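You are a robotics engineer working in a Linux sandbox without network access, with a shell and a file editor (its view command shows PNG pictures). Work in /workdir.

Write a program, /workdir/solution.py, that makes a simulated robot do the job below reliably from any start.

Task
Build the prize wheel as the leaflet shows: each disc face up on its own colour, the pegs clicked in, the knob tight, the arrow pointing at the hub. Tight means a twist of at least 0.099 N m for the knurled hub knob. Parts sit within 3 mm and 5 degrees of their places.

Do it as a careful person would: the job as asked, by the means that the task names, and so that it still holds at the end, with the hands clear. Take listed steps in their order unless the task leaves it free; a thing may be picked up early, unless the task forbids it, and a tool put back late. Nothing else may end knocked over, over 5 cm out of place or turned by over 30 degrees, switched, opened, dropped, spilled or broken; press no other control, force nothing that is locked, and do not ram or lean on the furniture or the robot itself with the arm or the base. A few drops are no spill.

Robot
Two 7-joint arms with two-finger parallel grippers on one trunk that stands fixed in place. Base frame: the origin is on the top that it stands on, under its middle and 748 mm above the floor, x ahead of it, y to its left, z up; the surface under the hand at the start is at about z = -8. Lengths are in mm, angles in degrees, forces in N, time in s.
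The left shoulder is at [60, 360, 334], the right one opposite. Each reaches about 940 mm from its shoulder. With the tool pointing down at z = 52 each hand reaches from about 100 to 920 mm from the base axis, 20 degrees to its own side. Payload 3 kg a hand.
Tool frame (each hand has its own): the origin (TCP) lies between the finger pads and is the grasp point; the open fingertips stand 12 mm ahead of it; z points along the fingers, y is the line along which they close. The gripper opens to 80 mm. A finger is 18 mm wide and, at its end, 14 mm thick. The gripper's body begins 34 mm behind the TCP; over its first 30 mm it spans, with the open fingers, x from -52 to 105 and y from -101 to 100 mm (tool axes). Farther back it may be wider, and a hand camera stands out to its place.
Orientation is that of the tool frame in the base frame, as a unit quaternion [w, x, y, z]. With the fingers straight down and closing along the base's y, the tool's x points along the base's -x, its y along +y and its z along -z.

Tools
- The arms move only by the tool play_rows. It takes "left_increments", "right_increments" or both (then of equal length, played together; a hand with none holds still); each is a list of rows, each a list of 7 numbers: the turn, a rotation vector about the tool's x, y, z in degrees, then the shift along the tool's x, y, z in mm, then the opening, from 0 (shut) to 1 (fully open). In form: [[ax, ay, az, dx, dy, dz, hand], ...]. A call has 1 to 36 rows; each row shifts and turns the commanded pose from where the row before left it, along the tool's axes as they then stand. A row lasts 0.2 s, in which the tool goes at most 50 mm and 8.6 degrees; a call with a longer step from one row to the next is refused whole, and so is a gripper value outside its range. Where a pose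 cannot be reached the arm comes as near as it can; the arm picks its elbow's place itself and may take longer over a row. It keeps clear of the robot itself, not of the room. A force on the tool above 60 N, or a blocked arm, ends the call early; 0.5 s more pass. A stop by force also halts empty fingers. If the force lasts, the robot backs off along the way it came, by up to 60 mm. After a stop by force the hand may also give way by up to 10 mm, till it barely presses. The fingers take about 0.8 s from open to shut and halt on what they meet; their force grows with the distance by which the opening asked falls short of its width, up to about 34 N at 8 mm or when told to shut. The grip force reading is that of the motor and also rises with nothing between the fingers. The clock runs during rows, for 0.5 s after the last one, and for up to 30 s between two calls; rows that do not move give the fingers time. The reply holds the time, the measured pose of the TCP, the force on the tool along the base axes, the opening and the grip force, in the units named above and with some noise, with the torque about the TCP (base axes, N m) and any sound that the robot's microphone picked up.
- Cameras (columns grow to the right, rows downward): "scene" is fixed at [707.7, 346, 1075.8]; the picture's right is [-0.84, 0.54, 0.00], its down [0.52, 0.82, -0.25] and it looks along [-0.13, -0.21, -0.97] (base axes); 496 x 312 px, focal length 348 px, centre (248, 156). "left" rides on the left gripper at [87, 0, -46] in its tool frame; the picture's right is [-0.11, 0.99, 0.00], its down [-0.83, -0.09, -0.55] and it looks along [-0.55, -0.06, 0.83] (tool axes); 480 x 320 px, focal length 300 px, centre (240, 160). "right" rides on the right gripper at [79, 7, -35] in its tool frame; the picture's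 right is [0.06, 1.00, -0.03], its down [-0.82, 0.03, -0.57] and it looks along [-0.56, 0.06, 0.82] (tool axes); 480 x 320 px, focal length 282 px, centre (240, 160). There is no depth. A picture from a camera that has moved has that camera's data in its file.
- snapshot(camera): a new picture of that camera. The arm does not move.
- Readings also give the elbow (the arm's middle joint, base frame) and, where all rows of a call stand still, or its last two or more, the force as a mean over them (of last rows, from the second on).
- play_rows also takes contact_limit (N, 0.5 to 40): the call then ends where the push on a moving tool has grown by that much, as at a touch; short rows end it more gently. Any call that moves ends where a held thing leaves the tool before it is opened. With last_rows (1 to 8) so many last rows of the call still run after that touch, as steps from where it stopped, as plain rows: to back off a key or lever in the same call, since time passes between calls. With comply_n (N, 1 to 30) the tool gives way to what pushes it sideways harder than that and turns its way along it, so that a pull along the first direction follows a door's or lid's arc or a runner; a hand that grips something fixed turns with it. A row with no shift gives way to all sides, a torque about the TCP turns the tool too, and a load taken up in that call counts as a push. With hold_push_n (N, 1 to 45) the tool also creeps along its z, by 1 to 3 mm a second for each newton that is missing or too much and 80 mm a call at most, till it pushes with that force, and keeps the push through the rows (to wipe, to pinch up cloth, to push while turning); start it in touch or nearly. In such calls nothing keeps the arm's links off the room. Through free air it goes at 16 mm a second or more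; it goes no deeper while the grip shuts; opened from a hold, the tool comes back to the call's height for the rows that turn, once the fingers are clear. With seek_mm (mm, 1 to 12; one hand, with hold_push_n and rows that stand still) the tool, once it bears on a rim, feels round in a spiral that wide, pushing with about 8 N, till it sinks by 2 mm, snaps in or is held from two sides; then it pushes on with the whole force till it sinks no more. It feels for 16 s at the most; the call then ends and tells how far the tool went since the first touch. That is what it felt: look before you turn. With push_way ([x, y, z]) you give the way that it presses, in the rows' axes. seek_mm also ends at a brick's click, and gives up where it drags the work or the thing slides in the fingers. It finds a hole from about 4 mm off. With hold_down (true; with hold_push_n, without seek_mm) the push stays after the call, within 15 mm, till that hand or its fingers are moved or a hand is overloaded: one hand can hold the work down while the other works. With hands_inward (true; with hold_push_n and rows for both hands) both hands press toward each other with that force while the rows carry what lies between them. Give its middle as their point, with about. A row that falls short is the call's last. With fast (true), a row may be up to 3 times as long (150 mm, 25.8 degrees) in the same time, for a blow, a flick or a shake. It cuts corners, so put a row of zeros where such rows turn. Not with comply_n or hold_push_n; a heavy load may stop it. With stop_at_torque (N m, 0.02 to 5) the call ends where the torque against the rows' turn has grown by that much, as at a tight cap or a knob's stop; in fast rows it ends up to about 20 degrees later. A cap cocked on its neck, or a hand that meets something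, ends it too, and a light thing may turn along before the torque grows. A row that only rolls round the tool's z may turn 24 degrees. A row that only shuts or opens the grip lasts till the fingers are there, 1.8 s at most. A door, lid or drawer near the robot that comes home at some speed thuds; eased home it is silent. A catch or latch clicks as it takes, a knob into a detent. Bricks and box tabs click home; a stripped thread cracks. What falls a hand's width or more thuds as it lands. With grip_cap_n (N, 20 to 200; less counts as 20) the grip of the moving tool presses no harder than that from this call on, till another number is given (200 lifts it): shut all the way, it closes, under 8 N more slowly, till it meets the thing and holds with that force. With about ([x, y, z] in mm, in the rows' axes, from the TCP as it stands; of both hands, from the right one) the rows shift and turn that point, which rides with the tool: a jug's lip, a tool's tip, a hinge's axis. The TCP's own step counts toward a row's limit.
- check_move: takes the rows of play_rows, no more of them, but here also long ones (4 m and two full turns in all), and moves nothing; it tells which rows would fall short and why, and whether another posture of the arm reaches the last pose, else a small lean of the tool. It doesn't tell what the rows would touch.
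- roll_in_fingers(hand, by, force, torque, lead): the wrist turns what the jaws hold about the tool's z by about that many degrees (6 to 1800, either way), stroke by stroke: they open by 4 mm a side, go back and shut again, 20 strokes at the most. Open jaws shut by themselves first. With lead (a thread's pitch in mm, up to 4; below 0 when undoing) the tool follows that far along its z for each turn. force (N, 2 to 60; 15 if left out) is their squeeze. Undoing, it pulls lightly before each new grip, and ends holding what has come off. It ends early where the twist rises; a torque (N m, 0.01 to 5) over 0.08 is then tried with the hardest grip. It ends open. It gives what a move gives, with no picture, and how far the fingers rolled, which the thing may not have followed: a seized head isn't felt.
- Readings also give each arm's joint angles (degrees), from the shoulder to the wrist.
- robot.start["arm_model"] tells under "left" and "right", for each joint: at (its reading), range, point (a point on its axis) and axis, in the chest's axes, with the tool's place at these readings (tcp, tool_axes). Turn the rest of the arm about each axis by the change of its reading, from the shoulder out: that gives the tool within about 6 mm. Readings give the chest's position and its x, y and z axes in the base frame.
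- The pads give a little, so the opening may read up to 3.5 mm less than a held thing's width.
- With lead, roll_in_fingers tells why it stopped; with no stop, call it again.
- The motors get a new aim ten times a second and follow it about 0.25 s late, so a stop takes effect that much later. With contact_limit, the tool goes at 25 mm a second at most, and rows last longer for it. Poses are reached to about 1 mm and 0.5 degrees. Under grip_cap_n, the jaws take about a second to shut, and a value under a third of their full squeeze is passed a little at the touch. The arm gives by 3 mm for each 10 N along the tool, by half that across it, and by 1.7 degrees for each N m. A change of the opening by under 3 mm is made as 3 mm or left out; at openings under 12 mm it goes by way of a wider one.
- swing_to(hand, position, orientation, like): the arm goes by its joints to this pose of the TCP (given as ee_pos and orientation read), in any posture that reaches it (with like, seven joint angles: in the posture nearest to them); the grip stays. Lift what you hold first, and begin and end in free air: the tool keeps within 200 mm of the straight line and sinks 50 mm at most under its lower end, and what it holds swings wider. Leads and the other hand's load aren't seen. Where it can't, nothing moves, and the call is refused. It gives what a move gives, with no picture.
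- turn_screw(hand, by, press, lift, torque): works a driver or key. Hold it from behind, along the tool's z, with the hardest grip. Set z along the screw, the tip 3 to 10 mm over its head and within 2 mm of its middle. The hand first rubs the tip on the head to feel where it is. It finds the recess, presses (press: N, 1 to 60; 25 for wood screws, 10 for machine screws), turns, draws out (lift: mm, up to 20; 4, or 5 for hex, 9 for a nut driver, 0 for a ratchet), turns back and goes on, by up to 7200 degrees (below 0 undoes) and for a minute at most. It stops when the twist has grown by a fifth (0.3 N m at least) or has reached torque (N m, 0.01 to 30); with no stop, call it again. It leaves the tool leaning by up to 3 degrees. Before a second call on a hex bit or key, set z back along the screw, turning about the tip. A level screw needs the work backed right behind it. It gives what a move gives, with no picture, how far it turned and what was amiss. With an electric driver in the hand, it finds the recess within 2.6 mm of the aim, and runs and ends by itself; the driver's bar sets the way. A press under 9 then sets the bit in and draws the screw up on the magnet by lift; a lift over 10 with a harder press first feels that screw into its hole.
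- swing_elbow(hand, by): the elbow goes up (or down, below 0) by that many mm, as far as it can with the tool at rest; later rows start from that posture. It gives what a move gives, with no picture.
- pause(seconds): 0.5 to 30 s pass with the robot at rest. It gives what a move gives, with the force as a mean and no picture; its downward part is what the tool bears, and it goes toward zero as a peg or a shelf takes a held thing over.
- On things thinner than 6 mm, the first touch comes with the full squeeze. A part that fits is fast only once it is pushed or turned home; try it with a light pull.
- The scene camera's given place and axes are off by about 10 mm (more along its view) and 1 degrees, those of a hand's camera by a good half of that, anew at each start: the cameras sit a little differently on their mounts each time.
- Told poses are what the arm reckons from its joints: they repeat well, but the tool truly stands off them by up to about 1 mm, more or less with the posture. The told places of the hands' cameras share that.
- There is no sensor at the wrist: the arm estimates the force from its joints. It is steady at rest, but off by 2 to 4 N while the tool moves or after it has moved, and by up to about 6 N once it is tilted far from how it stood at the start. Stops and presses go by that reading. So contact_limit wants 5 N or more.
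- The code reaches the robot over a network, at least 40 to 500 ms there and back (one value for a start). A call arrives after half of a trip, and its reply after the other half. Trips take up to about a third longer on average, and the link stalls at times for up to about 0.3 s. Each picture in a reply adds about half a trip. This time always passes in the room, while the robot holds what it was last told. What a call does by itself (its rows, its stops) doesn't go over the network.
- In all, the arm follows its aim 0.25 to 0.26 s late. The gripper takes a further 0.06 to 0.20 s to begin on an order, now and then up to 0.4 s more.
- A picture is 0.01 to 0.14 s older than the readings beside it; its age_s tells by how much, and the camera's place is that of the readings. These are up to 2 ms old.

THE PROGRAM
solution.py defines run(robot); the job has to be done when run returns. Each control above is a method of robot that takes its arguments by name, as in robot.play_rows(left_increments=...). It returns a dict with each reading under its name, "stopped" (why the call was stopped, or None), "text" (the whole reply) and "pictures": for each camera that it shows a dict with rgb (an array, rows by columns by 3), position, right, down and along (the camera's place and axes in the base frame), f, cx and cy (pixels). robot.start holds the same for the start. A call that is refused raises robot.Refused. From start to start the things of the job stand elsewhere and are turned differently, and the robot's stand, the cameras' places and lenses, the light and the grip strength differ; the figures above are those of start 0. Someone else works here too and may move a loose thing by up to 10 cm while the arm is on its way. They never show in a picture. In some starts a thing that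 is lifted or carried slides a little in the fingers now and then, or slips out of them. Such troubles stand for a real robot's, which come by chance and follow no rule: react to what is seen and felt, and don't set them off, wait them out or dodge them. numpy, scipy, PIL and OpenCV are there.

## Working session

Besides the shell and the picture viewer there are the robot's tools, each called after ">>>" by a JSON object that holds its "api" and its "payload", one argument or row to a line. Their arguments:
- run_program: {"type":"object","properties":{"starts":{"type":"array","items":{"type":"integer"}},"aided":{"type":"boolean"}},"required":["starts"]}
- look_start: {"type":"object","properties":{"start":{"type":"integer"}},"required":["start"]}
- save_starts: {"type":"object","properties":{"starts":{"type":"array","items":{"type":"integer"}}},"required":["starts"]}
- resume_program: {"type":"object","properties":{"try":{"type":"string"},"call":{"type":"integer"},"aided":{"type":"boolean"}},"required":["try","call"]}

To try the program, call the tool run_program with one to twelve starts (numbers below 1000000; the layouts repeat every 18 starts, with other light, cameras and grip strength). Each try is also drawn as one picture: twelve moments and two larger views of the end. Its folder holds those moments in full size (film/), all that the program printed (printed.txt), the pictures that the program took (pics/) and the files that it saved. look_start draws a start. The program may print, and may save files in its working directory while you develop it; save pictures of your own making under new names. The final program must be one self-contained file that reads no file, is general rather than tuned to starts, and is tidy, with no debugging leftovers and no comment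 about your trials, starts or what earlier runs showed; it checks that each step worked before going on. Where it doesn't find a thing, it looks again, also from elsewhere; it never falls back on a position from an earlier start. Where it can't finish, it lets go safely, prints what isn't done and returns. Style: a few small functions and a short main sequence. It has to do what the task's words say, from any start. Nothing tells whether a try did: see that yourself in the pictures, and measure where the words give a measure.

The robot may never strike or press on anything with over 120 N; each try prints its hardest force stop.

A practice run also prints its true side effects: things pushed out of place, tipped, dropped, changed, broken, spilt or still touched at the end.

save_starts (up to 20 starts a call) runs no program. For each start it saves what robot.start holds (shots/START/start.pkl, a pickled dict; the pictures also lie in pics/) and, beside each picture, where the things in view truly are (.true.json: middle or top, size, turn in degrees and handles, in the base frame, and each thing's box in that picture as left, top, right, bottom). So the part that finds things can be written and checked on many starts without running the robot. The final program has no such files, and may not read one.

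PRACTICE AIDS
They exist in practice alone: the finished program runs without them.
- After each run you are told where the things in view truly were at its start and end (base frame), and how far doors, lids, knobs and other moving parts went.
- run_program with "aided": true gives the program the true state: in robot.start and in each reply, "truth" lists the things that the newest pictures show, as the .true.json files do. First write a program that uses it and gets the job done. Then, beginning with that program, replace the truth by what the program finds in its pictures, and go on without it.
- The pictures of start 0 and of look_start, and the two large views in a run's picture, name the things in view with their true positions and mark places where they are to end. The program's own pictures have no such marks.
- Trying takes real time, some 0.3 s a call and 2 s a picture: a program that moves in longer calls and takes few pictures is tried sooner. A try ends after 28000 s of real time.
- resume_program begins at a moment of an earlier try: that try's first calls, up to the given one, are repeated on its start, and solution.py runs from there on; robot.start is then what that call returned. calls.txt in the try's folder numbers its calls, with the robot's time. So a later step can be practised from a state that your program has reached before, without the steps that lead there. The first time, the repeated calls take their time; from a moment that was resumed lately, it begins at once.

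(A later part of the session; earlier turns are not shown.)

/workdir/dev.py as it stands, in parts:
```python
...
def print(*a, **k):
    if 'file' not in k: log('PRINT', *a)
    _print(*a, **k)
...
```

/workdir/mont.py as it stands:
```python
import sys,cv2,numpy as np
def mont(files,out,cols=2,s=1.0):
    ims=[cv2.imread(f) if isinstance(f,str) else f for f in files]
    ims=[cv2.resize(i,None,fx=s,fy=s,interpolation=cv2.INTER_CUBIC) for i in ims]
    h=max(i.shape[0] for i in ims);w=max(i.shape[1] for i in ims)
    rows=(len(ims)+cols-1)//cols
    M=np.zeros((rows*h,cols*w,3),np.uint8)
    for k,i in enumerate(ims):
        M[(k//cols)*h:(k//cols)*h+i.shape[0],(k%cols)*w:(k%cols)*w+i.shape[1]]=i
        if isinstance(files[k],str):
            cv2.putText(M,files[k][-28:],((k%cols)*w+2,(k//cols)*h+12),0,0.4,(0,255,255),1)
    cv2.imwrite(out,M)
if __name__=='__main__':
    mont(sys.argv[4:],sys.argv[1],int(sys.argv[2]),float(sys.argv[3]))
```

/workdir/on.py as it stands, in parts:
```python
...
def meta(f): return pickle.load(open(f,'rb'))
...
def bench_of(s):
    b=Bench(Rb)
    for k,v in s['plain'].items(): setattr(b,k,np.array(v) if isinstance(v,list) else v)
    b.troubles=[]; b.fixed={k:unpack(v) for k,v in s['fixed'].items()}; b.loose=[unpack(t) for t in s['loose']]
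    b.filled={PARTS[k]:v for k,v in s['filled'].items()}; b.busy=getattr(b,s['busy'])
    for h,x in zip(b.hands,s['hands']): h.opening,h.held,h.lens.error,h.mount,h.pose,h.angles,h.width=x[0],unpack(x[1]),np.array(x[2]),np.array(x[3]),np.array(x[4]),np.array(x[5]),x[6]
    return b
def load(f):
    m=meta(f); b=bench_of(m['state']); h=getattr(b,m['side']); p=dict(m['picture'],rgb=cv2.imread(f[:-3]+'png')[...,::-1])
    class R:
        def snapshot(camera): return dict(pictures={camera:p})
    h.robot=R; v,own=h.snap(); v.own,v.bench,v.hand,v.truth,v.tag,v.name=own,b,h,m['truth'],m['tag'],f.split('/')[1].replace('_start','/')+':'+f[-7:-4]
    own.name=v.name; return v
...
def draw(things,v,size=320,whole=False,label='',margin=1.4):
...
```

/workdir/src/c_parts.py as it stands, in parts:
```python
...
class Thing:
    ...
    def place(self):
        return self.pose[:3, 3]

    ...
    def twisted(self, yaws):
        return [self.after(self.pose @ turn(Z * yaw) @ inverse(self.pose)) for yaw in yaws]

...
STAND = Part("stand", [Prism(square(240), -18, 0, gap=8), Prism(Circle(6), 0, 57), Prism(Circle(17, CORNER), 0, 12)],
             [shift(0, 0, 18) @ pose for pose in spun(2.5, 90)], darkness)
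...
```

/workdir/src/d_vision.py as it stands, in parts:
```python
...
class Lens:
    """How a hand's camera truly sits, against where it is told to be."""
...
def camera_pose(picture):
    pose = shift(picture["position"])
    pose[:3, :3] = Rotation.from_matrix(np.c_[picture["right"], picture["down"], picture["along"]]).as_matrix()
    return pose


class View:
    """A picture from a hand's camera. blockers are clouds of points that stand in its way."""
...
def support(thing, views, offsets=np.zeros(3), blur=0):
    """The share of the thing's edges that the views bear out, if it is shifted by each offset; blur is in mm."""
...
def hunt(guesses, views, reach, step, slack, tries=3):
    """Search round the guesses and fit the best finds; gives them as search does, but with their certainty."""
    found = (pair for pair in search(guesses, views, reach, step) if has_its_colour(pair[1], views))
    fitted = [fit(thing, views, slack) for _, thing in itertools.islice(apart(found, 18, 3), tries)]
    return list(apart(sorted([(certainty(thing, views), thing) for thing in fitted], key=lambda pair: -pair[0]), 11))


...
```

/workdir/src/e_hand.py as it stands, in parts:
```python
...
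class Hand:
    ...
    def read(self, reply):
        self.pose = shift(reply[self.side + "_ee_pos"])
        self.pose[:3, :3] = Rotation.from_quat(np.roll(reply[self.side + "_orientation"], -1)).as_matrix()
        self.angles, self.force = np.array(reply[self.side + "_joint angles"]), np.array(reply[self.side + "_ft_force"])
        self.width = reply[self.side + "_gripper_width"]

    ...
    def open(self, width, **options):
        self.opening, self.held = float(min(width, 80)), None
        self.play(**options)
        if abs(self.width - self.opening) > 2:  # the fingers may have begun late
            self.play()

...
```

```bash
cd /workdir && cat src/f_bench.py
```

```text
# ---------------------------------------------------------------- the bench

FLAT, FREE = (3, 3, 0, 0, 0, 8), (3, 3, 3, 10, 10, 8)  # the slack in fitting a level thing, and one that may lean
COLUMN = np.outer(range(-15, 50, 5), Z)
FRONT_RIGHT = (630, -330), (610, -180), (630, -40)  # spots from which a quarter of the bench is looked over
BACK_RIGHT = (420, -330), (440, -170), (450, 0)
FRONT_LEFT = (640, 180), (600, 310), (640, 450)
BACK_LEFT = (430, 220), (370, 350), (420, 470)


def leaflet_gaps(points):
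    """The leaflet leans just in front of the trunk; how far the points are above its room, and how far beside it."""
    return points[:, 2] - np.interp(points[:, 0], (170, 330), (260, -30)), abs(points[:, 1] - 45) - 250


def reach_cost(hand, pose):
    """The strain on the joints, and how much the wrist would crowd the leaflet's top edge."""
    angles = hand.posture(pose)
    if angles is None:
        return np.inf
    wrist = hand.joints.forward(angles)[1][5]
    gap = np.linalg.norm(wrist - np.clip(wrist, (0, -200, 0), (170, 290, 260)))
    return hand.joints.strain(angles) + max(0, 148 - gap) / 4


class Bench:
    """The hands and what is known of the things: fixtures by their names, and the parts that still lie about."""

    def __init__(self, robot):
        self.hands = self.left, self.right = Hand(robot, "left"), Hand(robot, "right")
        self.robot, self.size, self.table, self.scene_error = robot, 1, 0, None
        self.fixed, self.loose, self.filled, self.tight = {}, [], {DISC: [], PEG: []}, False
        self.busy, self.doubt, self.hues = self.right, None, None
        self.chosen, self.failed, self.troubles, self.missed = [], [], [], set()

    def other(self, hand):
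        return self.left if hand is self.right else self.right

    def hand_at(self, place):
        return self.left if place[1] > 60 and self.hues is not None else self.right

    def things(self):
        return [*self.fixed.values(), *self.loose]

    def empty(self, part):
        """The numbers of the wheel's seats that still lack this part."""
        return [k for k in range(6) if k not in self.filled[part]]

    def move_stand(self, spindle_xy, yaw=0):
        change = shift(spindle_xy, 0) @ turn(Z * yaw) @ shift(-self.fixed["spindle"].place[:2], 0)
        self.fixed = {name: thing if thing.part is BOARD else thing.after(change) for name, thing in self.fixed.items()}

    def gaps(self, points):
        """How far each point is from the nearest thing."""
        gaps = np.minimum(points[:, 2] - self.table, np.maximum(*leaflet_gaps(points)))
        for thing in self.things():
            near = np.linalg.norm(points - thing.place, axis=1) < thing.part.radius + 30
            if near.any():
                gaps[near] = np.minimum(gaps[near], thing.distance(points[near]))
        return gaps

    def crowding(self, hand, pose, span):
        """By how many millimetres the hand would lack room."""
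        fingers, body = (self.gaps(moved(pose, cloud)) for cloud in (np.vstack(hand.fingers(span)), hand.body()))
        nearness = np.exp(-abs(fingers) / 5).mean() + np.exp(-abs(body) / 20).max()
        return 2 * max(0, 2 - fingers.min()) + max(0, 6 - body.min()) + nearness

    def choose(self, hand, poses, costs=0, spans=None):
        """The index of the pose that is in easy reach, has room, takes little turning and hasn't failed before."""
        costs = costs + np.array([(difference(pose, hand.pose) + difference(pose, shift(pose[:3, 3]) @ DOWN)) / 2500
                                  + sum(likeness(pose, other) for other in self.failed) for pose in poses])
        best, lowest = None, np.inf
        for index in np.argsort(costs):
            pose, cost = poses[index], costs[index]
            if cost < lowest:
                cost += self.crowding(hand, pose, spans[index] if spans else hand.span)
            for height in 0, 60:
                if cost < lowest:
                    cost += reach_cost(hand, raised(pose, height)) / 2
            if cost < lowest:
                best, lowest = index, cost - .05
        expect(best is not None, "a place is out of reach")
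        self.chosen.append(poses[best])
        return best

    def headroom(self, points):
        """How far the points stand above everything that is near them."""
        above, beside = leaflet_gaps(points)
        tops = np.maximum(self.table + 35, (points[:, 2] - above) * (beside < 0))
        for thing in self.things() + [piece for base in self.things() for piece in base.load]:
            for prism in thing.part.prisms:
                near = prism.outline.distance(thing.local(at_height(points[:, :2], thing.place[2]))[:, :2]) < 35
                near &= np.linalg.norm((points - thing.place)[:, :2], axis=1) < thing.part.radius + 35
                tops[near] = np.maximum(tops[near], thing.at(prism.skin())[:, 2].max())
        return (points[:, 2] - tops).min()

    def travel(self, hand, goal, alone=True):
        other = self.other(hand)
        if alone and other.sign * (other.pose - goal)[1, 3] < 380:
            self.park(other)
        if abs(hand.angles[2]) > 30 and goal[2, 3] > self.table + 160:
            hand.unwind(self.table + 200)
        path = hand.path(goal)
        cloud = np.vstack([*hand.fingers(hand.span), hand.body(), *hand.load()])
        self.busy = hand
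        hand.fly(path, [pose[2, 3] + 12 - self.headroom(moved(pose, cloud)) for pose in path])

    def park(self, hand):
        pose = shift(480, hand.sign * 470 + 60, 240) @ DOWN
        if difference(hand.pose, pose) > 20:
            self.travel(hand, pose, alone=False)

    def look(self, hand, target, distance, slant, yaw=0):
        """A view of the target, from as near to the given direction as the hand can get."""
        changes = np.array(list(itertools.product((0, 50, 100), range(-180, 180, 20), range(-80, 81, 40))))
        poses = [hand.viewpoint(target, distance + farther, yaw + aside, slant, roll) for farther, aside, roll in changes]
        self.travel(hand, poses[self.choose(hand, poses, abs(changes) @ [.03, .03, .004])])
        return hand.snap()[0]

    def look_round(self, hand, target, distance=185):
        """Two slanted views, from a side on which no fixture hides the target."""
        def hidden(yaws):
            return sum(np.sum(thing.distance(target + at_height(polar(-26, yaws), 7)) < 2) for thing in self.fixed.values())

        sides = [np.array([-55, 55]) + yaw for yaw in sorted(range(-120, 121, 30), key=abs)]
        return [self.look(hand, target, distance, 38, yaw) for yaw in min(sides, key=hidden)]

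    def bases(self):
        return [thing for thing in self.things() if thing.part in (STAND, WHEEL)]

    def levels(self, xy):
        return [np.r_[xy, self.table + height * self.size] for height in (0, 12.2)]

    def guesses(self, part, xy, reach):
        """How the part may rest near this spot; one that went missing may have fallen, also on the stand or the wheel."""
        levels = self.levels(xy)
        if part not in self.missed:
            return resting(part, self.size, levels)
        for base in self.bases():
            outside = base.part.prisms[0].outline.distance(base.local(levels[0])[:2])
            tops = range(0, 14 if self.filled[DISC] else 5, 13 if reach else 4) if base.part is WHEEL else (0,)
            if outside < reach + 1:
                levels = levels * bool(outside > -reach - 3) + [np.r_[xy, base.place[2] + top] for top in tops]
        return resting(part, self.size, levels, part.falls)

    def is_loose(self, thing):
        """Whether a find rests on something, and is neither a picture in the leaflet nor a piece of what is built."""
        return ((thing.skin[:, 2].min() < self.table + 15 or self.gaps(thing.skin).min() < 5)
                and np.max(leaflet_gaps(thing.middle[None])) > -10
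                and all(base.distance(thing.middle + COLUMN[3:]).min() > 1 for base in self.bases()))

    def is_new(self, thing, views):
        """Whether a find is a loose thing, and neither a known one over again nor an empty ring."""
        twins = [other for other in self.loose if other.part is thing.part]
        if thing.part is DISC and emblem(thing, views) < EMBLEM:
            twins += [self.fixed["wheel"].fitting(DISC, seat) for seat in SEATS[DISC]]
        return self.is_loose(thing) and all(twin.distance(thing.middle + COLUMN).min() > 1 for twin in twins)

    def distrust(self, thing):
        """How often, after a first time, something went wrong at the place of a thing that has rivals."""
        if thing.part not in SEATS and thing.score > 1.5 * thing.part.sure:
            return 0
        return max(0, sum(np.linalg.norm(spot - thing.middle[:2]) < 25 for spot in self.troubles) - 1)

    def scan(self, spots, parts, slant=5):
        """Look down on the spots and note the parts round them; gives the views."""
        views = [self.look(self.hand_at(spot), (*spot, self.table), 275, slant) for spot in spots]
        self.follow_boards(views, np.mean(spots, 0), 120)
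        low, high = np.min(spots, 0) - 90, np.max(spots, 0) + 90
        grid = list(itertools.product(*(np.linspace(a, b, int((b - a) / 88) + 2) for a, b in zip(low, high))))
        for part in parts:
            self.loose = [thing for thing in self.loose
                          if thing.part is not part or (thing.place[:2] < low).any() or (thing.place[:2] > high).any()]
            guesses = [guess for xy in grid for guess in self.guesses(part, xy, 45)]
            step = 4.5 if part in (WHEEL, ARROW) else 2.5
            for score, thing in hunt(guesses, views, 45, step, FREE if part is WHEEL else FLAT, 40):
                if score > .75 * part.sure and self.is_new(thing, views):
                    self.loose.append(replace(thing, hue=disc_hue(thing, views), score=score))
        return views

    def find_board(self, name, views, guesses, reach):
        for _, guess in search(guesses, views, reach, 4)[:1]:
            seen = fit(guess, views, (3, 3, 0, 0, 0, 2))
            if name not in self.fixed or support(seen, views) > support(self.fixed[name], views) + .12:
                self.fixed[name] = seen

    def follow_boards(self, views, xy, reach):
        """Find anew a board near this spot that is no longer where it was."""
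        for name, board in list(self.fixed.items()):
            if board.part is BOARD and np.linalg.norm(board.place[:2] - xy) < 250 and support(board, views) < BOARD.sure:
                self.find_board(name, views, board.twisted(range(-reach // 4, reach // 4 + 1, 2)), reach)

    def level_or_leaning(self, level, views):
        def merit(thing):
            return support(thing, views) / (1 + np.clip(-self.gaps(thing.skin).min() - 1, 0, 5) / 10)

        if level.part is KNOB:
            return knob_as_it_lies(level, views)
        if level.tilt > 135:
            return level
        guesses = [level.tipped(angles).after(shift(0, 0, height)) for height in (-5, 0, 5)
                   for angle in (12, 24, 36) for angles in polar(angle, np.arange(0, 360, 720 / angle))]
        starts = [level] + [guess for _, guess in search(guesses, views, 8, 2)[:8]]
        leaning = max((fit(start, views, FREE) for start in starts), key=merit)
        differs = abs(np.sort(leaning.skin[:, 2]) - np.sort(level.skin[:, 2])).max() > 3.5
        return leaning if merit(leaning) > (1.1 if differs else 1.4) * merit(level) else level

    def inspect(self, guess, views):
        """How the part truly lies, or None if it isn't there; a close neighbour comes second."""
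        def proof(thing):
            return (certainty(thing, views) + knurling(thing, views)) / 3 if thing.part is KNOB else certainty(thing, views)

        guesses = self.guesses(guess.part, guess.middle[:2], 0)
        found = [self.level_or_leaning(level, views) for tilt in (0, 90, 180)
                 for _, level in hunt([thing for thing in guesses if abs(thing.tilt - tilt) < 45], views, 20, 2, FLAT, 6)[:1]]
        found = [thing for thing in found if proof(thing) > max(thing.part.sure, CHANCE) and self.is_loose(thing)]
        if not found:
            return None
        thing = max(found, key=lambda thing: proof(thing) - max(13, np.linalg.norm((thing.middle - guess.middle)[:2])) / 50)
        return replace(thing, hue=disc_hue(thing, views), score=guess.score, face_down=is_face_down(thing, views))

    def forget_doubtful(self, guess, views):
        """Strike off the guess, and weak finds near it that its close views don't bear out; each part's best find stays."""
        surest = {thing.part: thing for thing in sorted(self.loose, key=lambda thing: thing.score)}
        self.loose.remove(guess)
        self.loose = [thing for thing in self.loose if thing.score > 1.3 * thing.part.sure or thing is surest[thing.part]
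                      or np.linalg.norm(thing.middle - guess.middle) > 70 or certainty(thing, views) > .75 * thing.part.sure]

    def priority(self, thing):
        """Sure finds come first, and above all what fell on the wheel."""
        on_wheel = thing.place[2] > self.table + 33 and thing.score > 1.1 * thing.part.sure
        return thing.score * (1 + on_wheel) - .1 * self.distrust(thing)

    def find(self, part, count=1):
        """Look until so many of the part are known; gives one, seen closely, and those views."""
        here = np.clip(self.fixed["stand"].place[:2] if self.doubt is None else self.doubt, (400, -400), (660, 500))
        zones = [FRONT_RIGHT, BACK_RIGHT] + [FRONT_LEFT, BACK_LEFT] * (self.hues is not None)
        zones = sorted(zones, key=lambda zone: -np.linalg.norm(zone[1] - here)) + [here + polar(45, np.array([0, 120, 240]))]
        while True:
            known = [thing for thing in self.loose if thing.part is part]
            if self.doubt is not None or zones and sum(not self.distrust(thing) for thing in known) < count:
                self.doubt = None
                self.missed.add(part)
                self.scan(zones.pop(), [part], (15, 5, 25)[len(self.troubles) % 3])
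                continue
            expect(known, f"no {part.name} is to be seen")
            guess = max(known, key=self.priority)
            views = self.look_round(self.hand_at(guess.place), guess.middle, 240 if part is WHEEL else 185)
            self.follow_boards(views, guess.place[:2], 8)
            self.forget_doubtful(guess, views)
            thing = self.inspect(guess, views)
            if thing:
                return thing, views
```

```bash
cd /workdir && ls runs/048_start141/pics | grep scene | grep png | head; cat on.py | head -50; grep -n "snapshot" runs/048_start141/calls.txt | grep -i scene | head -5 | cut -c1-100; ls runs/048_start141/*.pkl | grep /s | tr '\n' ' '
```

```text
000_scene.png
030_scene.png
065_scene.png
085_scene.png
089_scene.png
093_scene.png
108_scene.png
122_scene.png
136_scene.png
151_scene.png
# harness for views saved by dev.py
import glob,pickle,time,sys,os
os.environ['OMP_NUM_THREADS']='1'; os.environ['OPENBLAS_NUM_THREADS']='1'
for f in sorted(glob.glob('src/*.py')): exec(compile(open(f).read(),f,'exec'))
from mont import mont
np.set_printoptions(suppress=True,precision=2,linewidth=200)
PARTS={p.name:p for p in list(globals().values()) if isinstance(p,Part)}
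def unpack(t): return t and Thing(PARTS[t[0]],np.array(t[1]),t[2],tuple(unpack(x) for x in t[3]),t[4],t[5])
START=pickle.load(open(sorted(glob.glob('shots/*/start.pkl'))[0],'rb'))
class Rb: start=START
def meta(f): return pickle.load(open(f,'rb'))
def shots(pattern,tag=''): return [f for f in sorted(glob.glob(f'runs/{pattern}/v*.pkl')) if tag in meta(f)['tag']]
def nxt(f,k=1): return f[:-7]+'%03d.pkl'%(int(f[-7:-4])+k)
def bench_of(s):
    b=Bench(Rb)
    for k,v in s['plain'].items(): setattr(b,k,np.array(v) if isinstance(v,list) else v)
    b.troubles=[]; b.fixed={k:unpack(v) for k,v in s['fixed'].items()}; b.loose=[unpack(t) for t in s['loose']]
    b.filled={PARTS[k]:v for k,v in s['filled'].items()}; b.busy=getattr(b,s['busy'])
    for h,x in zip(b.hands,s['hands']): h.opening,h.held,h.lens.error,h.mount,h.pose,h.angles,h.width=x[0],unpack(x[1]),np.array(x[2]),np.array(x[3]),np.array(x[4]),np.array(x[5]),x[6]
    return b
def load(f):
    m=meta(f); b=bench_of(m['state']); h=getattr(b,m['side']); p=dict(m['picture'],rgb=cv2.imread(f[:-3]+'png')[...,::-1])
    class R:
        def snapshot(camera): return dict(pictures={camera:p})
    h.robot=R; v,own=h.snap(); v.own,v.bench,v.hand,v.truth,v.tag,v.name=own,b,h,m['truth'],m['tag'],f.split('/')[1].replace('_start','/')+':'+f[-7:-4]
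    own.name=v.name; return v
def true(v,name,near=None):
    T=[t for t in v.truth if name in t['name']]
    return T if near is None else min(T,key=lambda t:np.linalg.norm(near-t['centre']),default=None)
def draw(things,v,size=320,whole=False,label='',margin=1.4):
    uv=np.vstack([v.outline(t)[1] for t in things]+[np.zeros((0,2))]); W=H=size
    if whole or not len(uv): sc=size/320; c=v.intrinsics[:2,2]; W=size*3//2
    else: c=(uv.min(0)+uv.max(0))/2; sc=size/(np.ptp(uv,axis=0).max()*margin)
    o=np.array([W,H])/2
    im=cv2.convertScaleAbs(cv2.warpAffine((v.rgb*(.8+.2*v.free[...,None]))[...,::-1].copy(),np.c_[np.eye(2)*sc,o-sc*c],(W,H),flags=cv2.INTER_CUBIC),alpha=1.15)
    for p in np.clip((uv-c)*sc+o,-99,9999): cv2.circle(im,(int(p[0]*16),int(p[1]*16)),12,(255,255,0),-1,cv2.LINE_AA,4)
    for i,l in enumerate((v.name+' '+label).split('\n')):
        cv2.putText(im,l,(2,12+13*i),0,.42,(0,0,0),3,cv2.LINE_AA); cv2.putText(im,l,(2,12+13*i),0,.42,(0,255,255),1,cv2.LINE_AA)
    return im
TABLE=[-8.0,-6.3,-6.2,-3.9,-6.0,-9.2,-2.5,-.7,-5,-7.4,-7.8,-8.1,-3.8,-8.6,-.1,-2.3,-5.8,-.1]
def layout(f): return int(f.split('_start')[1].split('/')[0])%18
def starts():
    import json; out={}
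    for f in sorted(glob.glob('shots/*/**/*.true.json',recursive=True),key=lambda f:int(f.split('/')[1])):
        T=json.load(open(f)); T=[v for v in T.values() if isinstance(v,list) and v and isinstance(v[0],dict)]
        d=out.setdefault(int(f.split('/')[1]),{})
        for t in (T[0] if T else []): d[(t['name'],tuple(t.get('centre',())))]=t
    return {k:list(v.values()) for k,v in out.items()}
runs/048_start141/s0000.pkl runs/048_start141/s0047.pkl runs/048_start141/s0052.pkl runs/048_start141/s0069.pkl runs/048_start141/s0073.pkl runs/048_start141/s0086.pkl runs/048_start141/s0098.pkl runs/048_start141/s0110.pkl runs/048_start141/s0123.pkl runs/048_start141/s0135.pkl 
```

```bash
cd /workdir && cat src/d_vision.py
```

```text
# ---------------------------------------------------------------- vision

FAINT = 8  # edges weaker than this are grain
CREASE = .5  # the weight of an inner edge against a contour
RIDGE = .7  # how much of its support a find loses for lying on a long edge
CHANCE = .22  # the certainty that a free fit to mere clutter may reach
EMBLEM = 72  # the least contrast of a disc's emblem
DARK, LIGHT = 22, 35  # the shades of an empty and of a filled socket


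class Lens:
    """How a hand's camera truly sits, against where it is told to be."""
    error = np.eye(4)


def camera_pose(picture):
    pose = shift(picture["position"])
    pose[:3, :3] = Rotation.from_matrix(np.c_[picture["right"], picture["down"], picture["along"]]).as_matrix()
    return pose


class View:
    """A picture from a hand's camera. blockers are clouds of points that stand in its way."""

    def __init__(self, picture, told, lens, blockers):
        self.rgb = picture["rgb"].astype(np.float32)
        self.told, self.lens, self.focal = told, lens, picture["f"]
        self.intrinsics = np.array([[self.focal, 0, picture["cx"] - .5], [0, self.focal, picture["cy"] - .5], Z])
        self.free = np.zeros(self.rgb.shape[:2], np.float32)
        self.free[3:-3, 3:-3] = 1
        for cloud in blockers:
            hull = cv2.convexHull(self.pixels(cloud).astype(np.int32))
            cv2.fillConvexPoly(self.free, hull, 0)
            cv2.polylines(self.free, [hull], True, 0, 9)

    @property
    def pose(self):
        return self.told @ self.lens.error

    def pixels(self, points, change=np.eye(4)):
        matrix = self.intrinsics @ inverse(self.pose @ change)[:3]
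        return cv2.perspectiveTransform(points.reshape(1, -1, 3), matrix).reshape(*points.shape[:-1], 2)

    def outline(self, thing, fine=False):
        """Points on the thing's edges in sight, their pixels, the outward normals there, and their weights."""
        rows = thing.edges(self.pose[:3, 3], fine)
        pixels, along, out = (self.pixels(thing.at(rows[:, :3] + .1 * step)) for step in (0, rows[:, 3:6], rows[:, 6:9]))
        normals = unit(along - pixels)[:, ::-1] * [1, -1]
        normals *= np.sign(((out - pixels) * normals).sum(1, keepdims=True))
        return rows[:, :3], pixels, normals, np.linalg.norm(along - pixels, axis=1) * (CREASE + (1 - CREASE) * rows[:, 9])

    @functools.lru_cache(10)
    def toned(self, tone):
        return blurred(tone(self.rgb), .6)

    @functools.lru_cache(20)
    def field(self, tone, blur):
        """For each pixel: how a sharp edge there runs, whatever its contrast, and whether it is in sight."""
        down, right = np.gradient(blurred(self.toned(tone), .7) - blurred(self.toned(tone), 4), axis=(0, 1))
        slope = (right + 1j * down).astype(np.complex64)
        run = (slope * (slope if tone is colour else -abs(slope))).mean(-1)
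        field = blurred(np.dstack([run.real, run.imag, (abs(slope) ** 2).mean(-1)]), blur)
        field[..., 2] = ndimage.maximum_filter(field[..., 2], int(2 * blur) * 2 + 3) + FAINT / blur
        return field * (self.free / field[..., 2])[..., None]


def blurred(image, spread):
    return cv2.GaussianBlur(image, (0, 0), spread).reshape(image.shape)


def sample(image, pixels):
    flat = pixels.reshape(-1, pixels.shape[-2], 2).astype(np.float32)
    return cv2.remap(image, flat, None, cv2.INTER_LINEAR).reshape(*pixels.shape[:-1], -1)


def support(thing, views, offsets=np.zeros(3), blur=0):
    """The share of the thing's edges that the views bear out, if it is shifted by each offset; blur is in mm."""
    total = count = full = 0
    for view in views:
        points, _, normals, weights = view.outline(thing, fine=not blur)
        run = weights * (normals @ [1, 1j]) ** (2 if thing.part.tone is colour else 1)
        spread = np.clip(round(blur * view.focal / np.linalg.norm(view.pose[:3, 3] - thing.place)), .7, 6)
        shifted = (np.tile(offsets, len(points)) + thing.at(points).ravel()).reshape(*offsets.shape[:-1], -1, 3)
        field = sample(view.field(thing.part.tone, spread), view.pixels(shifted)).reshape(*offsets.shape[:-1], -1)
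        total = total + field @ np.c_[run.real, run.imag, 0 * run.real].astype(np.float32).ravel()
        count, full = count + field[..., 2::3] @ weights, max(full, min(weights.sum(), 130 * np.median(weights)))
    return total / (np.maximum(count, .6 * full) + .1 * full)


def certainty(thing, views):
    """The thing's support, less what any long straight edge would give it; a peg's other marks count as well."""
    scores = support(thing, views, np.vstack([np.zeros(3), at_height(polar(16, np.arange(0, 360, 6)), 0)]))
    marks = glint(thing, views) - mottle(thing, views) if thing.part is PEG else 0
    return scores[0] - RIDGE * max(0, np.minimum(scores[1:31], scores[31:]).max()) + marks / 10


def less_ridges(scores, step):
    """The same for a grid of supports."""
    ways = np.unique(np.rint(polar(16 / step, np.arange(0, 180, 4))), axis=0)
    sides = [[ndimage.shift(scores, sign * way, order=0, cval=np.nan) for way in ways] for sign in (1, -1)]
    return scores - RIDGE * np.fmax.reduce(np.fmin(*sides), initial=0)


def search(guesses, views, reach, step):
    """Shift each guess over a level grid; gives the support and the thing wherever it peaks, the best first."""
    grid = np.arange(-(reach // step), reach // step + 1) * step
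    offsets = at_height(np.stack(np.meshgrid(grid, grid), -1), 0)
    found = []
    for guess in guesses:
        seeing = [view for view in views if sample(view.free, view.pixels(guess.place + offsets)).any()]
        if seeing:
            scores = support(guess, seeing, offsets, step / 2)
            if guess.part in RODS and reach > 32:
                scores = less_ridges(scores, step)
            peaks = (scores == ndimage.maximum_filter(scores, 5)) & (scores > max(.09, .7 * scores.max()))
            found += [(score, guess.after(shift(offset))) for score, offset in zip(scores[peaks], offsets[peaks])]
    return sorted(found, key=lambda pair: -pair[0])


def apart(found, gap, rivals=1):
    """Of things that stand closer together than the gap, keep only the first few."""
    kept = []
    for score, thing in found:
        if sum(np.linalg.norm((thing.middle - other.middle)[:2]) < gap for other in kept) < rivals:
            kept.append(thing)
            yield score, thing


def match(thing, view, width):
    """Pair the thing's edges with the picture's edges up to width pixels from them."""
    points, pixels, normals, _ = view.outline(thing, fine=width < 4)
    steps = np.arange(-width - 1.25, width + 1.3, .25)
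    across = pixels[:, None] + normals[:, None] * steps[:, None]
    tone = view.toned(thing.part.tone)
    profile = np.mean([sample(tone, across + k * normals[:, None, ::-1] * [1, -1]) for k in (-1, 0, 1)], 0)
    fall = ndimage.uniform_filter1d(profile[:, :-6] - profile[:, 6:], 3, 1)
    fall = np.sqrt((fall ** 2).mean(-1)) if thing.part.tone is colour else fall[..., 0]
    steps, before, here, after = steps[4:-4], fall[:, :-2], fall[:, 1:-1], fall[:, 2:]
    peaks = here * (here >= before) * (here > after)
    best = np.arange(len(points)), (peaks * np.exp(-(steps / width) ** 2)).argmax(1)
    offset = steps[best[1]] + .125 * (after - before)[best] / np.maximum((2 * here - before - after)[best], 1e-6)
    good = (peaks[best] > 2.5) & (sample(view.free, across).min((1, 2)) > .5)
    return view, points[good], (pixels + normals * offset[:, None])[good], normals[good]


def adjust(thing, matches, slack, tolerance):
    """Move the thing onto its matched edges.

    slack tells how far each of these is likely to be off: x, y, z (mm), the turns about them (degrees)
    and, if given, the size (percent) and the same six of the camera.
    """
    matches = [entry for entry in matches if len(entry[1])]
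    if not matches:
        return thing
    slack = np.r_[slack, np.zeros(13 - len(slack)), .5]
    free = np.flatnonzero(slack)

    def changed(values):
        d = np.zeros(14)
        d[free] = values * slack[free]
        new = thing.after(shift(thing.place + d[:3]) @ turn(d[3:6]) @ shift(-thing.place))
        return replace(new, size=thing.size * (1 + d[6] / 100)), shift(d[7:10]) @ turn(d[10:13]), d[13]

    def misses(values):
        new, camera, swell = changed(values)
        return np.concatenate([((view.pixels(new.at(points), camera) - pixels) * normals).sum(1) + swell
                               for view, points, pixels, normals in matches])

    values, steps = np.zeros(len(free)), np.eye(len(free))
    for _ in range(2):
        miss = misses(values)
        slopes = np.array([misses(values + 1e-3 * step) - miss for step in steps]) / 1e-3
        miss -= values @ slopes
        for _ in range(6):
            weighted = slopes / (tolerance ** 2 + (miss + values @ slopes) ** 2) * .5
            values = -np.linalg.solve(weighted @ slopes.T + steps, weighted @ miss)
    new, camera, _ = changed(values)
    lens = matches[0][0].lens
    lens.error = lens.error @ camera
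    return new


def fit(thing, views, slack, widths=(5, 4, 3, 2, 1.5)):
    for width in widths:
        thing = adjust(thing, [match(thing, view, width) for view in views], slack, width / 3)
    return thing


def best_fit(starts, views, slack):
    return max((fit(start, views, slack) for start in starts), key=lambda thing: support(thing, views))


def resting(part, size, places, more=()):
    return [Thing(part, shift(place), size).fitting(part, rest) for place in places for rest in (*part.rests, *more)]


def hunt(guesses, views, reach, step, slack, tries=3):
    """Search round the guesses and fit the best finds; gives them as search does, but with their certainty."""
    found = (pair for pair in search(guesses, views, reach, step) if has_its_colour(pair[1], views))
    fitted = [fit(thing, views, slack) for _, thing in itertools.islice(apart(found, 18, 3), tries)]
    return list(apart(sorted([(certainty(thing, views), thing) for thing in fitted], key=lambda pair: -pair[0]), 11))


def along_sight(view, point, shifts):
    return [point + unit(point - view.pose[:3, 3]) * by for by in shifts]


def calibrate(wheel, views, height_slack, size_slack):
    """Find how the camera sits on its hand from views of the wheel, and with it the wheel's true pose."""
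    matches = []
    for view in views:
        guesses = [wheel.after(shift(place - wheel.place)) for place in along_sight(view, wheel.place, range(-60, 61, 6))]
        for _, guess in search(guesses, [view], 36, 3)[:1]:
            alone = fit(guess, [view], (9, 9, 9, 2, 2, 3))
            matches += [match(alone, view, 2)] * bool(support(alone, [view]) > .3)
    slack = (20, 20, height_slack, 0, 0, 3, size_slack, 8, 8, 15, .7, .7, .7)
    for tolerance in 20, 3, 1:
        wheel = adjust(wheel, matches, slack, tolerance)
    wheel = fit(wheel, views, slack, (3, 2, 2, 1.5))
    if sum(support(wheel, [view]) > .35 for view in views) < 3:
        views[0].lens.error = np.eye(4)
        raise Mishap("the views of the wheel do not agree")
    return wheel


def colours_at(points, views):
    return np.vstack([sample(view.rgb, view.pixels(points))[sample(view.free, view.pixels(points))[:, 0] > .5]
                      for view in views])


def hue_at(points, views):
    """The hue there, in linear light so that glare leaves it alone."""
    colours = colours_at(points, views) ** 2.2
    return bearing_of(np.median(unit(colours @ polar(1, np.array([0, 120, 240]))), 0)) if len(colours) else np.nan


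def has_its_colour(thing, views):
    colours = colours_at(thing.core, views)
    if thing.part.pale and 2 * np.sum(colours.min(1) > .33 * colours.max(1) + 15) <= len(colours):
        return False
    return thing.part.hues[0] <= hue_at(thing.core, views) <= thing.part.hues[1]


def mottle(thing, views):
    """From 0 for a thing that looks all of one colour, up to 1."""
    colours = colours_at(thing.core, views) + 1
    spread = np.linalg.norm((colours / colours.sum(1, keepdims=True)).std(0)) if len(colours) else 0
    return np.interp(spread, (.03, .09), (0, 1))


def glint(peg, views):
    """How streaked the peg's steel pin looks, from 0 to 1."""
    streaks = []
    for view in views:
        across = np.outer(np.arange(-3, 3.1, .5), unit(np.cross(Z, peg.local(view.pose[:3, 3]))))
        pixels = view.pixels(peg.at([across + z * Z for z in (-11.5, -13, -14.5)]))
        if sample(view.free, pixels).all():
            shades = sample(view.toned(shade), pixels).mean((0, 2))
            streaks.append(abs(np.diff(shades)).sum() - abs(shades[-1] - shades[0]))
    return min(1, np.mean(streaks or 0))


def disc_hue(disc, views):
    return hue_at(disc.at(at_height(polar(19, np.arange(0, 360, 10)), 14.5)), views)


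def field_hues(wheel, views):
    """The hues of the wheel's fields, from beside their rings."""
    spots = [np.vstack([polar(30, angle + np.arange(-15, 16, 5)), polar(95, angle + np.arange(-18, 19, 3))])
             for angle in range(0, 360, 60)]
    return np.array([hue_at(wheel.at(at_height(xy, 0)), views) for xy in spots])


def emblem(disc, views):
    """How much the middle of the disc's upper face stands out from its border; only its front bears an emblem."""
    middle, border = (colours_at(disc.at(at_height(polar(radii, np.arange(0, 3600, 37)), 15)), views)
                      for radii in (np.linspace(1, 9, 98), 19))
    return np.percentile((middle - np.median(border, 0)).max(1), 75) if len(middle) and len(border) else 0


def mouth_shade(peg, views):
    """How light the mouth of the peg's socket looks; an empty one is dark."""
    colours = colours_at(peg.at(at_height(polar(1.3, np.arange(0, 360, 30)), -7.5)), views)
    return whiteness(colours).mean() if len(colours) else np.nan


def knurling(knob, views):
    """How much more ribbed the knob's side looks than its two faces."""
    around, sums = polar(1, np.arange(0, 360, 3)), np.ones((2, 2))
    bands = [((1, 0), [(15.7, z) for z in (2, 5, 8, 11)]), ((.8, .6), [(14.8, 14), (13.5, 16)])]
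    bands += [((0, 1), [(r, 17)]) for r in (4, 8, 11)] + [((0, -1), [(r, 0)]) for r in (7.5, 11, 14)]
    for view, ((out, up), rings) in itertools.product(views, bands):
        seen = len(rings) * (at_height(out * around, up) @ unit(knob.local(view.pose[:3, 3])) > .2)
        shades = sample(view.toned(shade), view.pixels(knob.at([at_height(r * around, z) for r, z in rings]))).mean((0, 2))
        sums[int(out > 0)] += abs(shades - np.roll(shades, 2)) @ seen, seen.sum()
    faces, side = sums[:, 0] / sums[:, 1]
    return (side - faces) / (side + faces + .02)


def knob_as_it_lies(level, views):
    """The knob's outline is nearly round, so its knurling has to tell how it is tipped."""
    def changed(values):
        return level.tipped(6 * values[:2]).after(shift(values[2:]))

    def misfit(values):
        return -knurling(changed(values), views) - support(changed(values), views) / 2

    starts = [np.r_[polar(angle / 6, way), 0, 0, 0] for angle in range(0, 181, 20) for way in range(0, 360, 24)]
    start = min(starts, key=misfit)
    options = dict(initial_simplex=start + 1.5 * np.eye(6, 5), maxfev=200)
    best = minimize(misfit, start, method="Nelder-Mead", options=options)
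    return level if misfit(0 * start) < best.fun + .12 else changed(best.x)


def is_face_down(thing, views):
    """A disc then shows no emblem; a thing that stands on edge counts as such until it lies."""
    if thing.lying:
        return thing.part not in RODS
    return emblem(thing, views) < EMBLEM if thing.part is DISC else thing.tilt > 90
```

```bash
cd /workdir && cat > t110.py <<'E'
from on import *
import json
def scene(f):
    p=json.load(open(f[:-3]+'json')); p=p.get('camera',p) if isinstance(p.get('camera'),dict) else p
    p=dict(p,rgb=cv2.imread(f)[...,::-1]); v=View(p,camera_pose(p),Lens(),[]); v.name=f.split('/')[1][-3:]+':'+f.split('/')[-1][:3]; return v
if __name__=='__main__':
    print(open('runs/048_start141/pics/030_scene.json').read()[:400])
    s=meta('runs/048_start141/s0052.pkl'); b=bench_of(s); print(b.scene_error,b.fixed['stand'].place)
    ims=[]
    for f in sorted(glob.glob('runs/048_start141/pics/*scene.png'))[1:7]:
        v=scene(f); t=time.time()
        found=hunt(b.fixed['stand'].twisted(range(-45,45,3)),[v],160,5,(5,5,0,0,0,3))
        print(f[-13:],[(round(float(c),2),t.place[:2].round(),round(float(support(t,[v])),2)) for c,t in found],STAND.sure)
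        ims.append(draw([found[0][1]],v,400,margin=1.5))
    cv2.imwrite('/tmp/m.png',np.vstack([np.hstack(ims[:3]),np.hstack(ims[3:])]))
E
./py t110.py; cat src/g_skills.py
```

```text
{"position": [916.6, 205.2, 1054.2], "right": [-0.2333, 0.9724, 0.0], "down": [0.9271, 0.2224, -0.3015], "along": [-0.2932, -0.0703, -0.9535], "f": 403.7, "cx": 248.0, "cy": 156.0, "age_s": 0.048}
[34.66 34.32] [479.17  70.26  15.78]
030_scene.png [(0.14, array([513., 104.]), 0.2), (0.06, array([506.,  75.]), 0.11)] 0.2
065_scene.png [(0.14, array([514., 105.]), 0.2), (0.06, array([506.,  75.]), 0.11)] 0.2
085_scene.png [(0.14, array([498.,  55.]), 0.23), (0.1, array([504.,  74.]), 0.17)] 0.2
089_scene.png [(0.21, array([501.,  71.]), 0.29), (0.13, array([516., 104.]), 0.18)] 0.2
093_scene.png [(0.21, array([502.,  72.]), 0.3), (0.07, array([500.,  55.]), 0.19)] 0.2
108_scene.png [(0.21, array([500.,  70.]), 0.27), (0.09, array([503.,  94.]), 0.18)] 0.2


# ---------------------------------------------------------------- taking and placing

ABREAST = 9 + 3 + FINGERTIP  # how near one hand's grasp point may come to the other's, from the side


def lying_grip(thing, along, yaw):
    """The tool's pose over a lying thing; with no yaw, its head points away from the hand's camera."""
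    axis = thing.pose[:3, 2]
    side = unit(np.cross(Z, axis))
    pose = shift(thing.middle)
    pose[:3, :3] = np.c_[axis, side, np.cross(axis, side)]
    return pose @ shift(along, 0, 7.8) @ turn(Z * yaw) @ DOWN


def grips_on(thing):
    """The ways to take the thing, each as the tool's pose, the opening and a cost."""
    width = thing.size * thing.part.width
    if not thing.lying:
        upright = thing.flipped() if thing.tilt > 90 else thing
        return [(upright.frame(grip), width + room, 3 * grip[2, 2] + abs(grip[0, 3]) / 20 - room / 12)
                for grip in thing.part.grips for room in (14, 6)]
    if thing.part not in RODS:
        by_rim = [(lying_grip(thing, 0, yaw) @ shift(-side * 10, 0, 5.5) @ turn(side * 45 * Y), width + room, -room / 12)
                  for side in (-1, 1) for yaw in (0, 180) for room in (14, 6)]
        return by_rim + [(lying_grip(thing, 0, yaw), 2 * thing.part.middle[2] + 12, 4) for yaw in (90, 270)]
    ready = [(lying_grip(thing, 17 * thing.size - ABREAST, 0), width + room, 1 - room / 10) for room in (10, 4)]
    across = [(lying_grip(thing, along, yaw), width + 5, 2.5)
              for along in range(-9 if thing.part is PEG else -27, 16, 3) for yaw in (0, 180)]
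    askew = [(lying_grip(thing, 0, yaw) @ shift(aside * X), abs(polar(thing.size, yaw)) @ [12, 32] + 6,
              3.2 + abs(aside) / 20) for yaw in range(0, 360, 10) for aside in range(-8, 9, 4)]
    return ready + across + askew * (thing.part is PEG)


def by_its_middle(held):
    """A grip at a thing's end only serves to move it to a better place."""
    return abs(held.local(np.zeros(3))[0]) < 15


def best_grip(bench, hand, thing, aim=None):
    """The best way to take the thing; with an aim, one that also lets the hand put it into that pose."""
    poses, openings, costs = zip(*grips_on(thing))
    if aim is not None:
        later = [aim @ inverse(thing.pose) @ pose for pose in poses]
        strains = np.array([min(9, reach_cost(hand, pose) + bench.crowding(hand, pose, openings[0])) for pose in later])
        firm = np.array([by_its_middle(thing.after(inverse(pose))) for pose in poses])
        costs = costs + np.where(firm, strains, strains[firm].min(initial=9) + 2)
    index = bench.choose(hand, poses, costs, openings)
    return poses[index], openings[index]


def lift(hand, up=Z):
    """Lift the held thing clear; a peg that pulls the stand up with it is put back."""
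    start = hand.pose
    hand.move(raised(start, 24, up), stride=8)
    if hand.held.part is PEG and hand.force[2] < -5.5:
        hand.move(start, stride=8)
        let_go(hand)
        raise Mishap("the peg is stuck in its socket")


def grasp(hand, thing, grip, depth, up=Z):
    """Come down round the thing, shut and lift; the tall post is squeezed hard only once it hangs free."""
    hand.close_in(raised(grip, depth, up), up)
    hand.feel_to(grip, up)
    expect(hand.short_of(grip, up) < 3, f"the fingers met something beside the {thing.part.name}")
    hand.grip(thing, 20 if thing.part is POST else 200)
    lift(hand, up)
    if thing.part is POST:
        hand.grip(hand.held.after(hand.pose))


def pick(bench, thing, views, aim=None):
    """Pick the thing up with the hand that has just looked at it."""
    hand = bench.busy
    grip, hand.opening = best_grip(bench, hand, thing, aim)
    expect(bench.crowding(hand, grip, hand.opening) < 25, f"the hand has no room to take the {thing.part.name}")
    up = Z if thing.lying else thing.pose[:3, 2] * np.sign(thing.pose[2, 2])
    depth = (thing.skin @ up).max() - (moved(grip, FINGER) @ up).min() + 3
    bench.loose.append(thing)
    bench.travel(hand, raised(grip, depth + 35, up))
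    bench.loose.remove(thing)
    view = hand.snap()[0]
    seen = fit(thing, views + [view, view], FLAT if thing.part.rests[1:] or thing.lying else FLAT[:2])
    share = .5 / (1 + 2 * len(bench.troubles))  # on a second go it may be partly hidden from here
    expect(support(seen, [view]) > share * support(thing, views), f"the {thing.part.name} is no longer where it was")
    grasp(hand, seen, seen.pose @ inverse(thing.pose) @ grip, depth, up)


def holder(bench):
    return next((hand for hand in bench.hands if hand.held), None)


def let_go(hand, rise=30):
    hand.open(hand.width + 9)
    hand.move(raised(hand.pose, rise))


def leave(bench, hand):
    """Let go of the held thing where it is, to take it anew."""
    bench.loose.append(replace(hand.held.after(hand.pose), score=1))
    let_go(hand)


def free_spot(bench, hand):
    """A level spot in the hand's reach, with room for what it holds and for the gripper above it."""
    patch = at_height(np.vstack([polar(r, np.arange(0, 360, 20)) for r in np.arange(10, hand.held.part.radius + 25, 12)]), 0)
    room = np.vstack([patch + 4 * Z, at_height(polar(125, np.arange(0, 360, 10)), 25)])
    spots = [spot for xy in itertools.product(range(420, 641, 20), range(-340, 461, 20)) if hand.sign * xy[1] > -100
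             for spot in bench.levels(xy)]
    return min(spots, key=lambda spot: np.linalg.norm(spot - hand.pose[:3, 3]) / 300
               + np.sum(bench.gaps(spot + room) < 3) + np.sum(bench.gaps(spot + patch - 4 * Z) > 0))


def lay_down(bench, hand):
    """Set the held thing down nearby, turned so that it is easily taken again."""
    held, spot = hand.held, free_spot(bench, hand)
    tool = shift(0, 0, held.skin[:, 2].max()) @ DOWN if held.lying else inverse(held.frame(inverse(held.part.rests[0])))
    poses = [shift(spot) @ pose @ tool for pose in spun(15)]
    later = [min(bench.crowding(hand, grip, opening) + grip[0, 0] for grip, opening, _ in grips_on(held.after(pose))[:2])
             if held.lying else -2 * (pose @ held.pose)[0, 2] for pose in poses]
    goal = poses[bench.choose(hand, poses, 2 * np.array(later))]
    bench.travel(hand, raised(goal, 30))
    hand.feel_to(raised(goal, -15))
    leave(bench, hand)


def hand_over(bench, giver, tilt, spot):
    """The giver tilts the thing's top toward the other hand, which takes it from there."""
    taker, sign, held = bench.other(giver), giver.sign, giver.held
    reach = ABREAST + held.middle[0] if held.part in RODS else held.part.grips[0][2, 3] - held.part.middle[2]
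    tilted = turn(-tilt * sign * X) @ turn(-90 * sign * Z) @ DOWN
    offers = [shift(spot[0], spot[1] * sign, bench.table + spot[2] + more) @ tilted for more in (0, 25, 55)]
    bench.travel(giver, offers[bench.choose(giver, offers, np.arange(3))], alone=False)
    meeting = giver.pose @ shift(held.middle) @ turn(2 * tilt * Y) @ turn(-90 * sign * Z) @ shift(-reach * Z)
    up, taker.opening = -meeting[:3, 2], giver.width + 15
    bench.travel(taker, raised(meeting, 65, up), alone=False)
    taker.close_in(raised(meeting, np.ptp(held.part.skin[:, 2]) / 2 - reach + 17, up), up)
    taker.feel_to(meeting, up)
    taker.grip(replace(held, pose=taker.pose @ shift(0, 0, reach + taker.short_of(meeting, up)) @ DOWN
                       @ shift(-held.size * held.part.middle), face_down=False))
    giver.open(giver.width + 15)
    taker.move(raised(taker.pose, 65, up))
    giver.move(giver.pose @ shift(-30 * Z))
    return taker


def is_hemmed_in(bench, thing):
    return bench.crowding(bench.busy, *best_grip(bench, bench.busy, thing)) > 4


def drag_clear(bench, thing):
    """Press on a flat thing with the shut fingers and draw it to where they have room round it."""
    hand = bench.busy
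    grip, opening = best_grip(bench, hand, thing)
    ways = [shift(xy, 0) for xy in polar(22, np.arange(0, 360, 15))]
    way = ways[np.argmin([bench.crowding(hand, way @ grip, opening) for way in ways])]
    touch_top(bench, thing, 90)
    hand.play(rows_through([hand.pose, way @ hand.pose], 2, 8), hold_push_n=10)
    hand.move(raised(hand.pose, 30))
    bench.loose.append(replace(thing.after(way), score=1))


def first_to_move(bench, thing):
    """The thing itself or, where the fingers have no room round it, the neighbour that hems it in."""
    movable = [other for other in bench.loose if other.score > other.part.sure]
    movable += [other for base in bench.bases() if thing.place[2] > base.place[2]
                for other in base.load if other.part is DISC]
    nearest = min(movable, key=lambda other: other.distance(thing.skin).min(), default=None)
    if not nearest or nearest.distance(thing.skin).min() > 18 or not is_hemmed_in(bench, thing):
        return thing
    bench.loose = [other for other in bench.loose if other is not nearest] + [thing]
    for base in bench.bases():
        base.load = [other for other in base.load if other is not nearest]
    return nearest


def take(bench, part, count=1, aim=None):
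    """Gives the hand that holds one of the part, the right way up and from above."""
    for _ in range(5):
        if not holder(bench):
            thing, views = bench.find(part, count)
            first = first_to_move(bench, thing)
            if first.part is ARROW and is_hemmed_in(bench, first):
                drag_clear(bench, first)
                continue
            pick(bench, first, views, aim if first is thing else None)
        hand = holder(bench)
        held = hand.held
        if held.part is part and part in RODS and held.lying:
            if held.pose[0, 2] < -.99 and held.middle[0] < -4:
                return hand_over(bench, hand, 45, (500, 300, 115))
        elif held.part is part and by_its_middle(held):
            if held.tilt > 170 and held.face_down:
                return hand_over(bench, hand, 90, (520, 130, 220))
            if not held.face_down:
                return hand
        lay_down(bench, hand)
    raise Mishap(f"the {part.name} cannot be taken from above")


def hover(bench, hand, base, seats, height):
    """Carry the held thing over its seat on the base and look at both; gives the tool's pose in which it would sit."""
    goals = [base.frame(seat) @ inverse(hand.held.pose) for seat in seats]
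    index = bench.choose(hand, goals)
    bench.travel(hand, raised(goals[index], height))
    if abs(hand.width - hand.first_width) > 1:
        raise Slip(f"the {hand.held.part.name} slid in the fingers")
    view, own = hand.snap()
    if hand.held.part is ARROW:
        hand.held = best_fit(hand.held.twisted(range(-15, 16, 5)), [own], (1, .5, 1, 0, 0, 6))
    elif hand.held.part is POST:
        hand.held = fit(hand.held, [own], (1, 1))
    if base.part is not POST and hand.held.part is not WHEEL:
        base = fit(base, [view], (2, 2, 0, 0, 0, 2 * (base.part is WHEEL)))
        expect(support(base, [view]) > .6 * base.part.sure, f"the {base.part.name} is no longer where it was")
    return base.frame(seats[index]) @ inverse(hand.held.pose)


def lower(hand, goal, entry):
    """Come down on the goal from above its entry; gives by how much the tool stops above it."""
    hand.close_in(raised(goal, entry + 3))
    hand.heard = ""
    hand.feel_to(raised(goal, -6))
    return hand.short_of(goal)


def touch_top(bench, thing, step):
    """Set the shut fingers on the thing, turned by some multiple of the step."""
    hand, height = bench.busy, thing.part.skin[:, 2].max() + 1 + FINGERTIP
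    poses, hand.opening = [thing.frame(pose) for pose in from_above(height, step)], 0
    goal = poses[bench.choose(hand, poses)]
    bench.travel(hand, raised(goal, 25))
    lower(hand, goal, 2)


def seat(hand, goal, entry, play):
    """Lower the held thing into its seat, feeling for it where it lands on the rim, and let go."""
    lower(hand, goal, entry)
    for reach in 2, 4:
        if hand.short_of(goal) > play:
            hand.feel_to(goal)
        if hand.short_of(goal) > play:
            hand.seek(reach)
    expect(abs(hand.short_of(goal)) < play, f"the {hand.held.part.name} did not go home")
    let_go(hand, 35)


def sits(thing, views):
    """Whether the views show the thing where it ought to be."""
    seen = fit(thing, views, (2, 2, 2))
    return np.linalg.norm(seen.place - thing.place) < 3 and certainty(seen, views) > .8 * thing.part.sure
```

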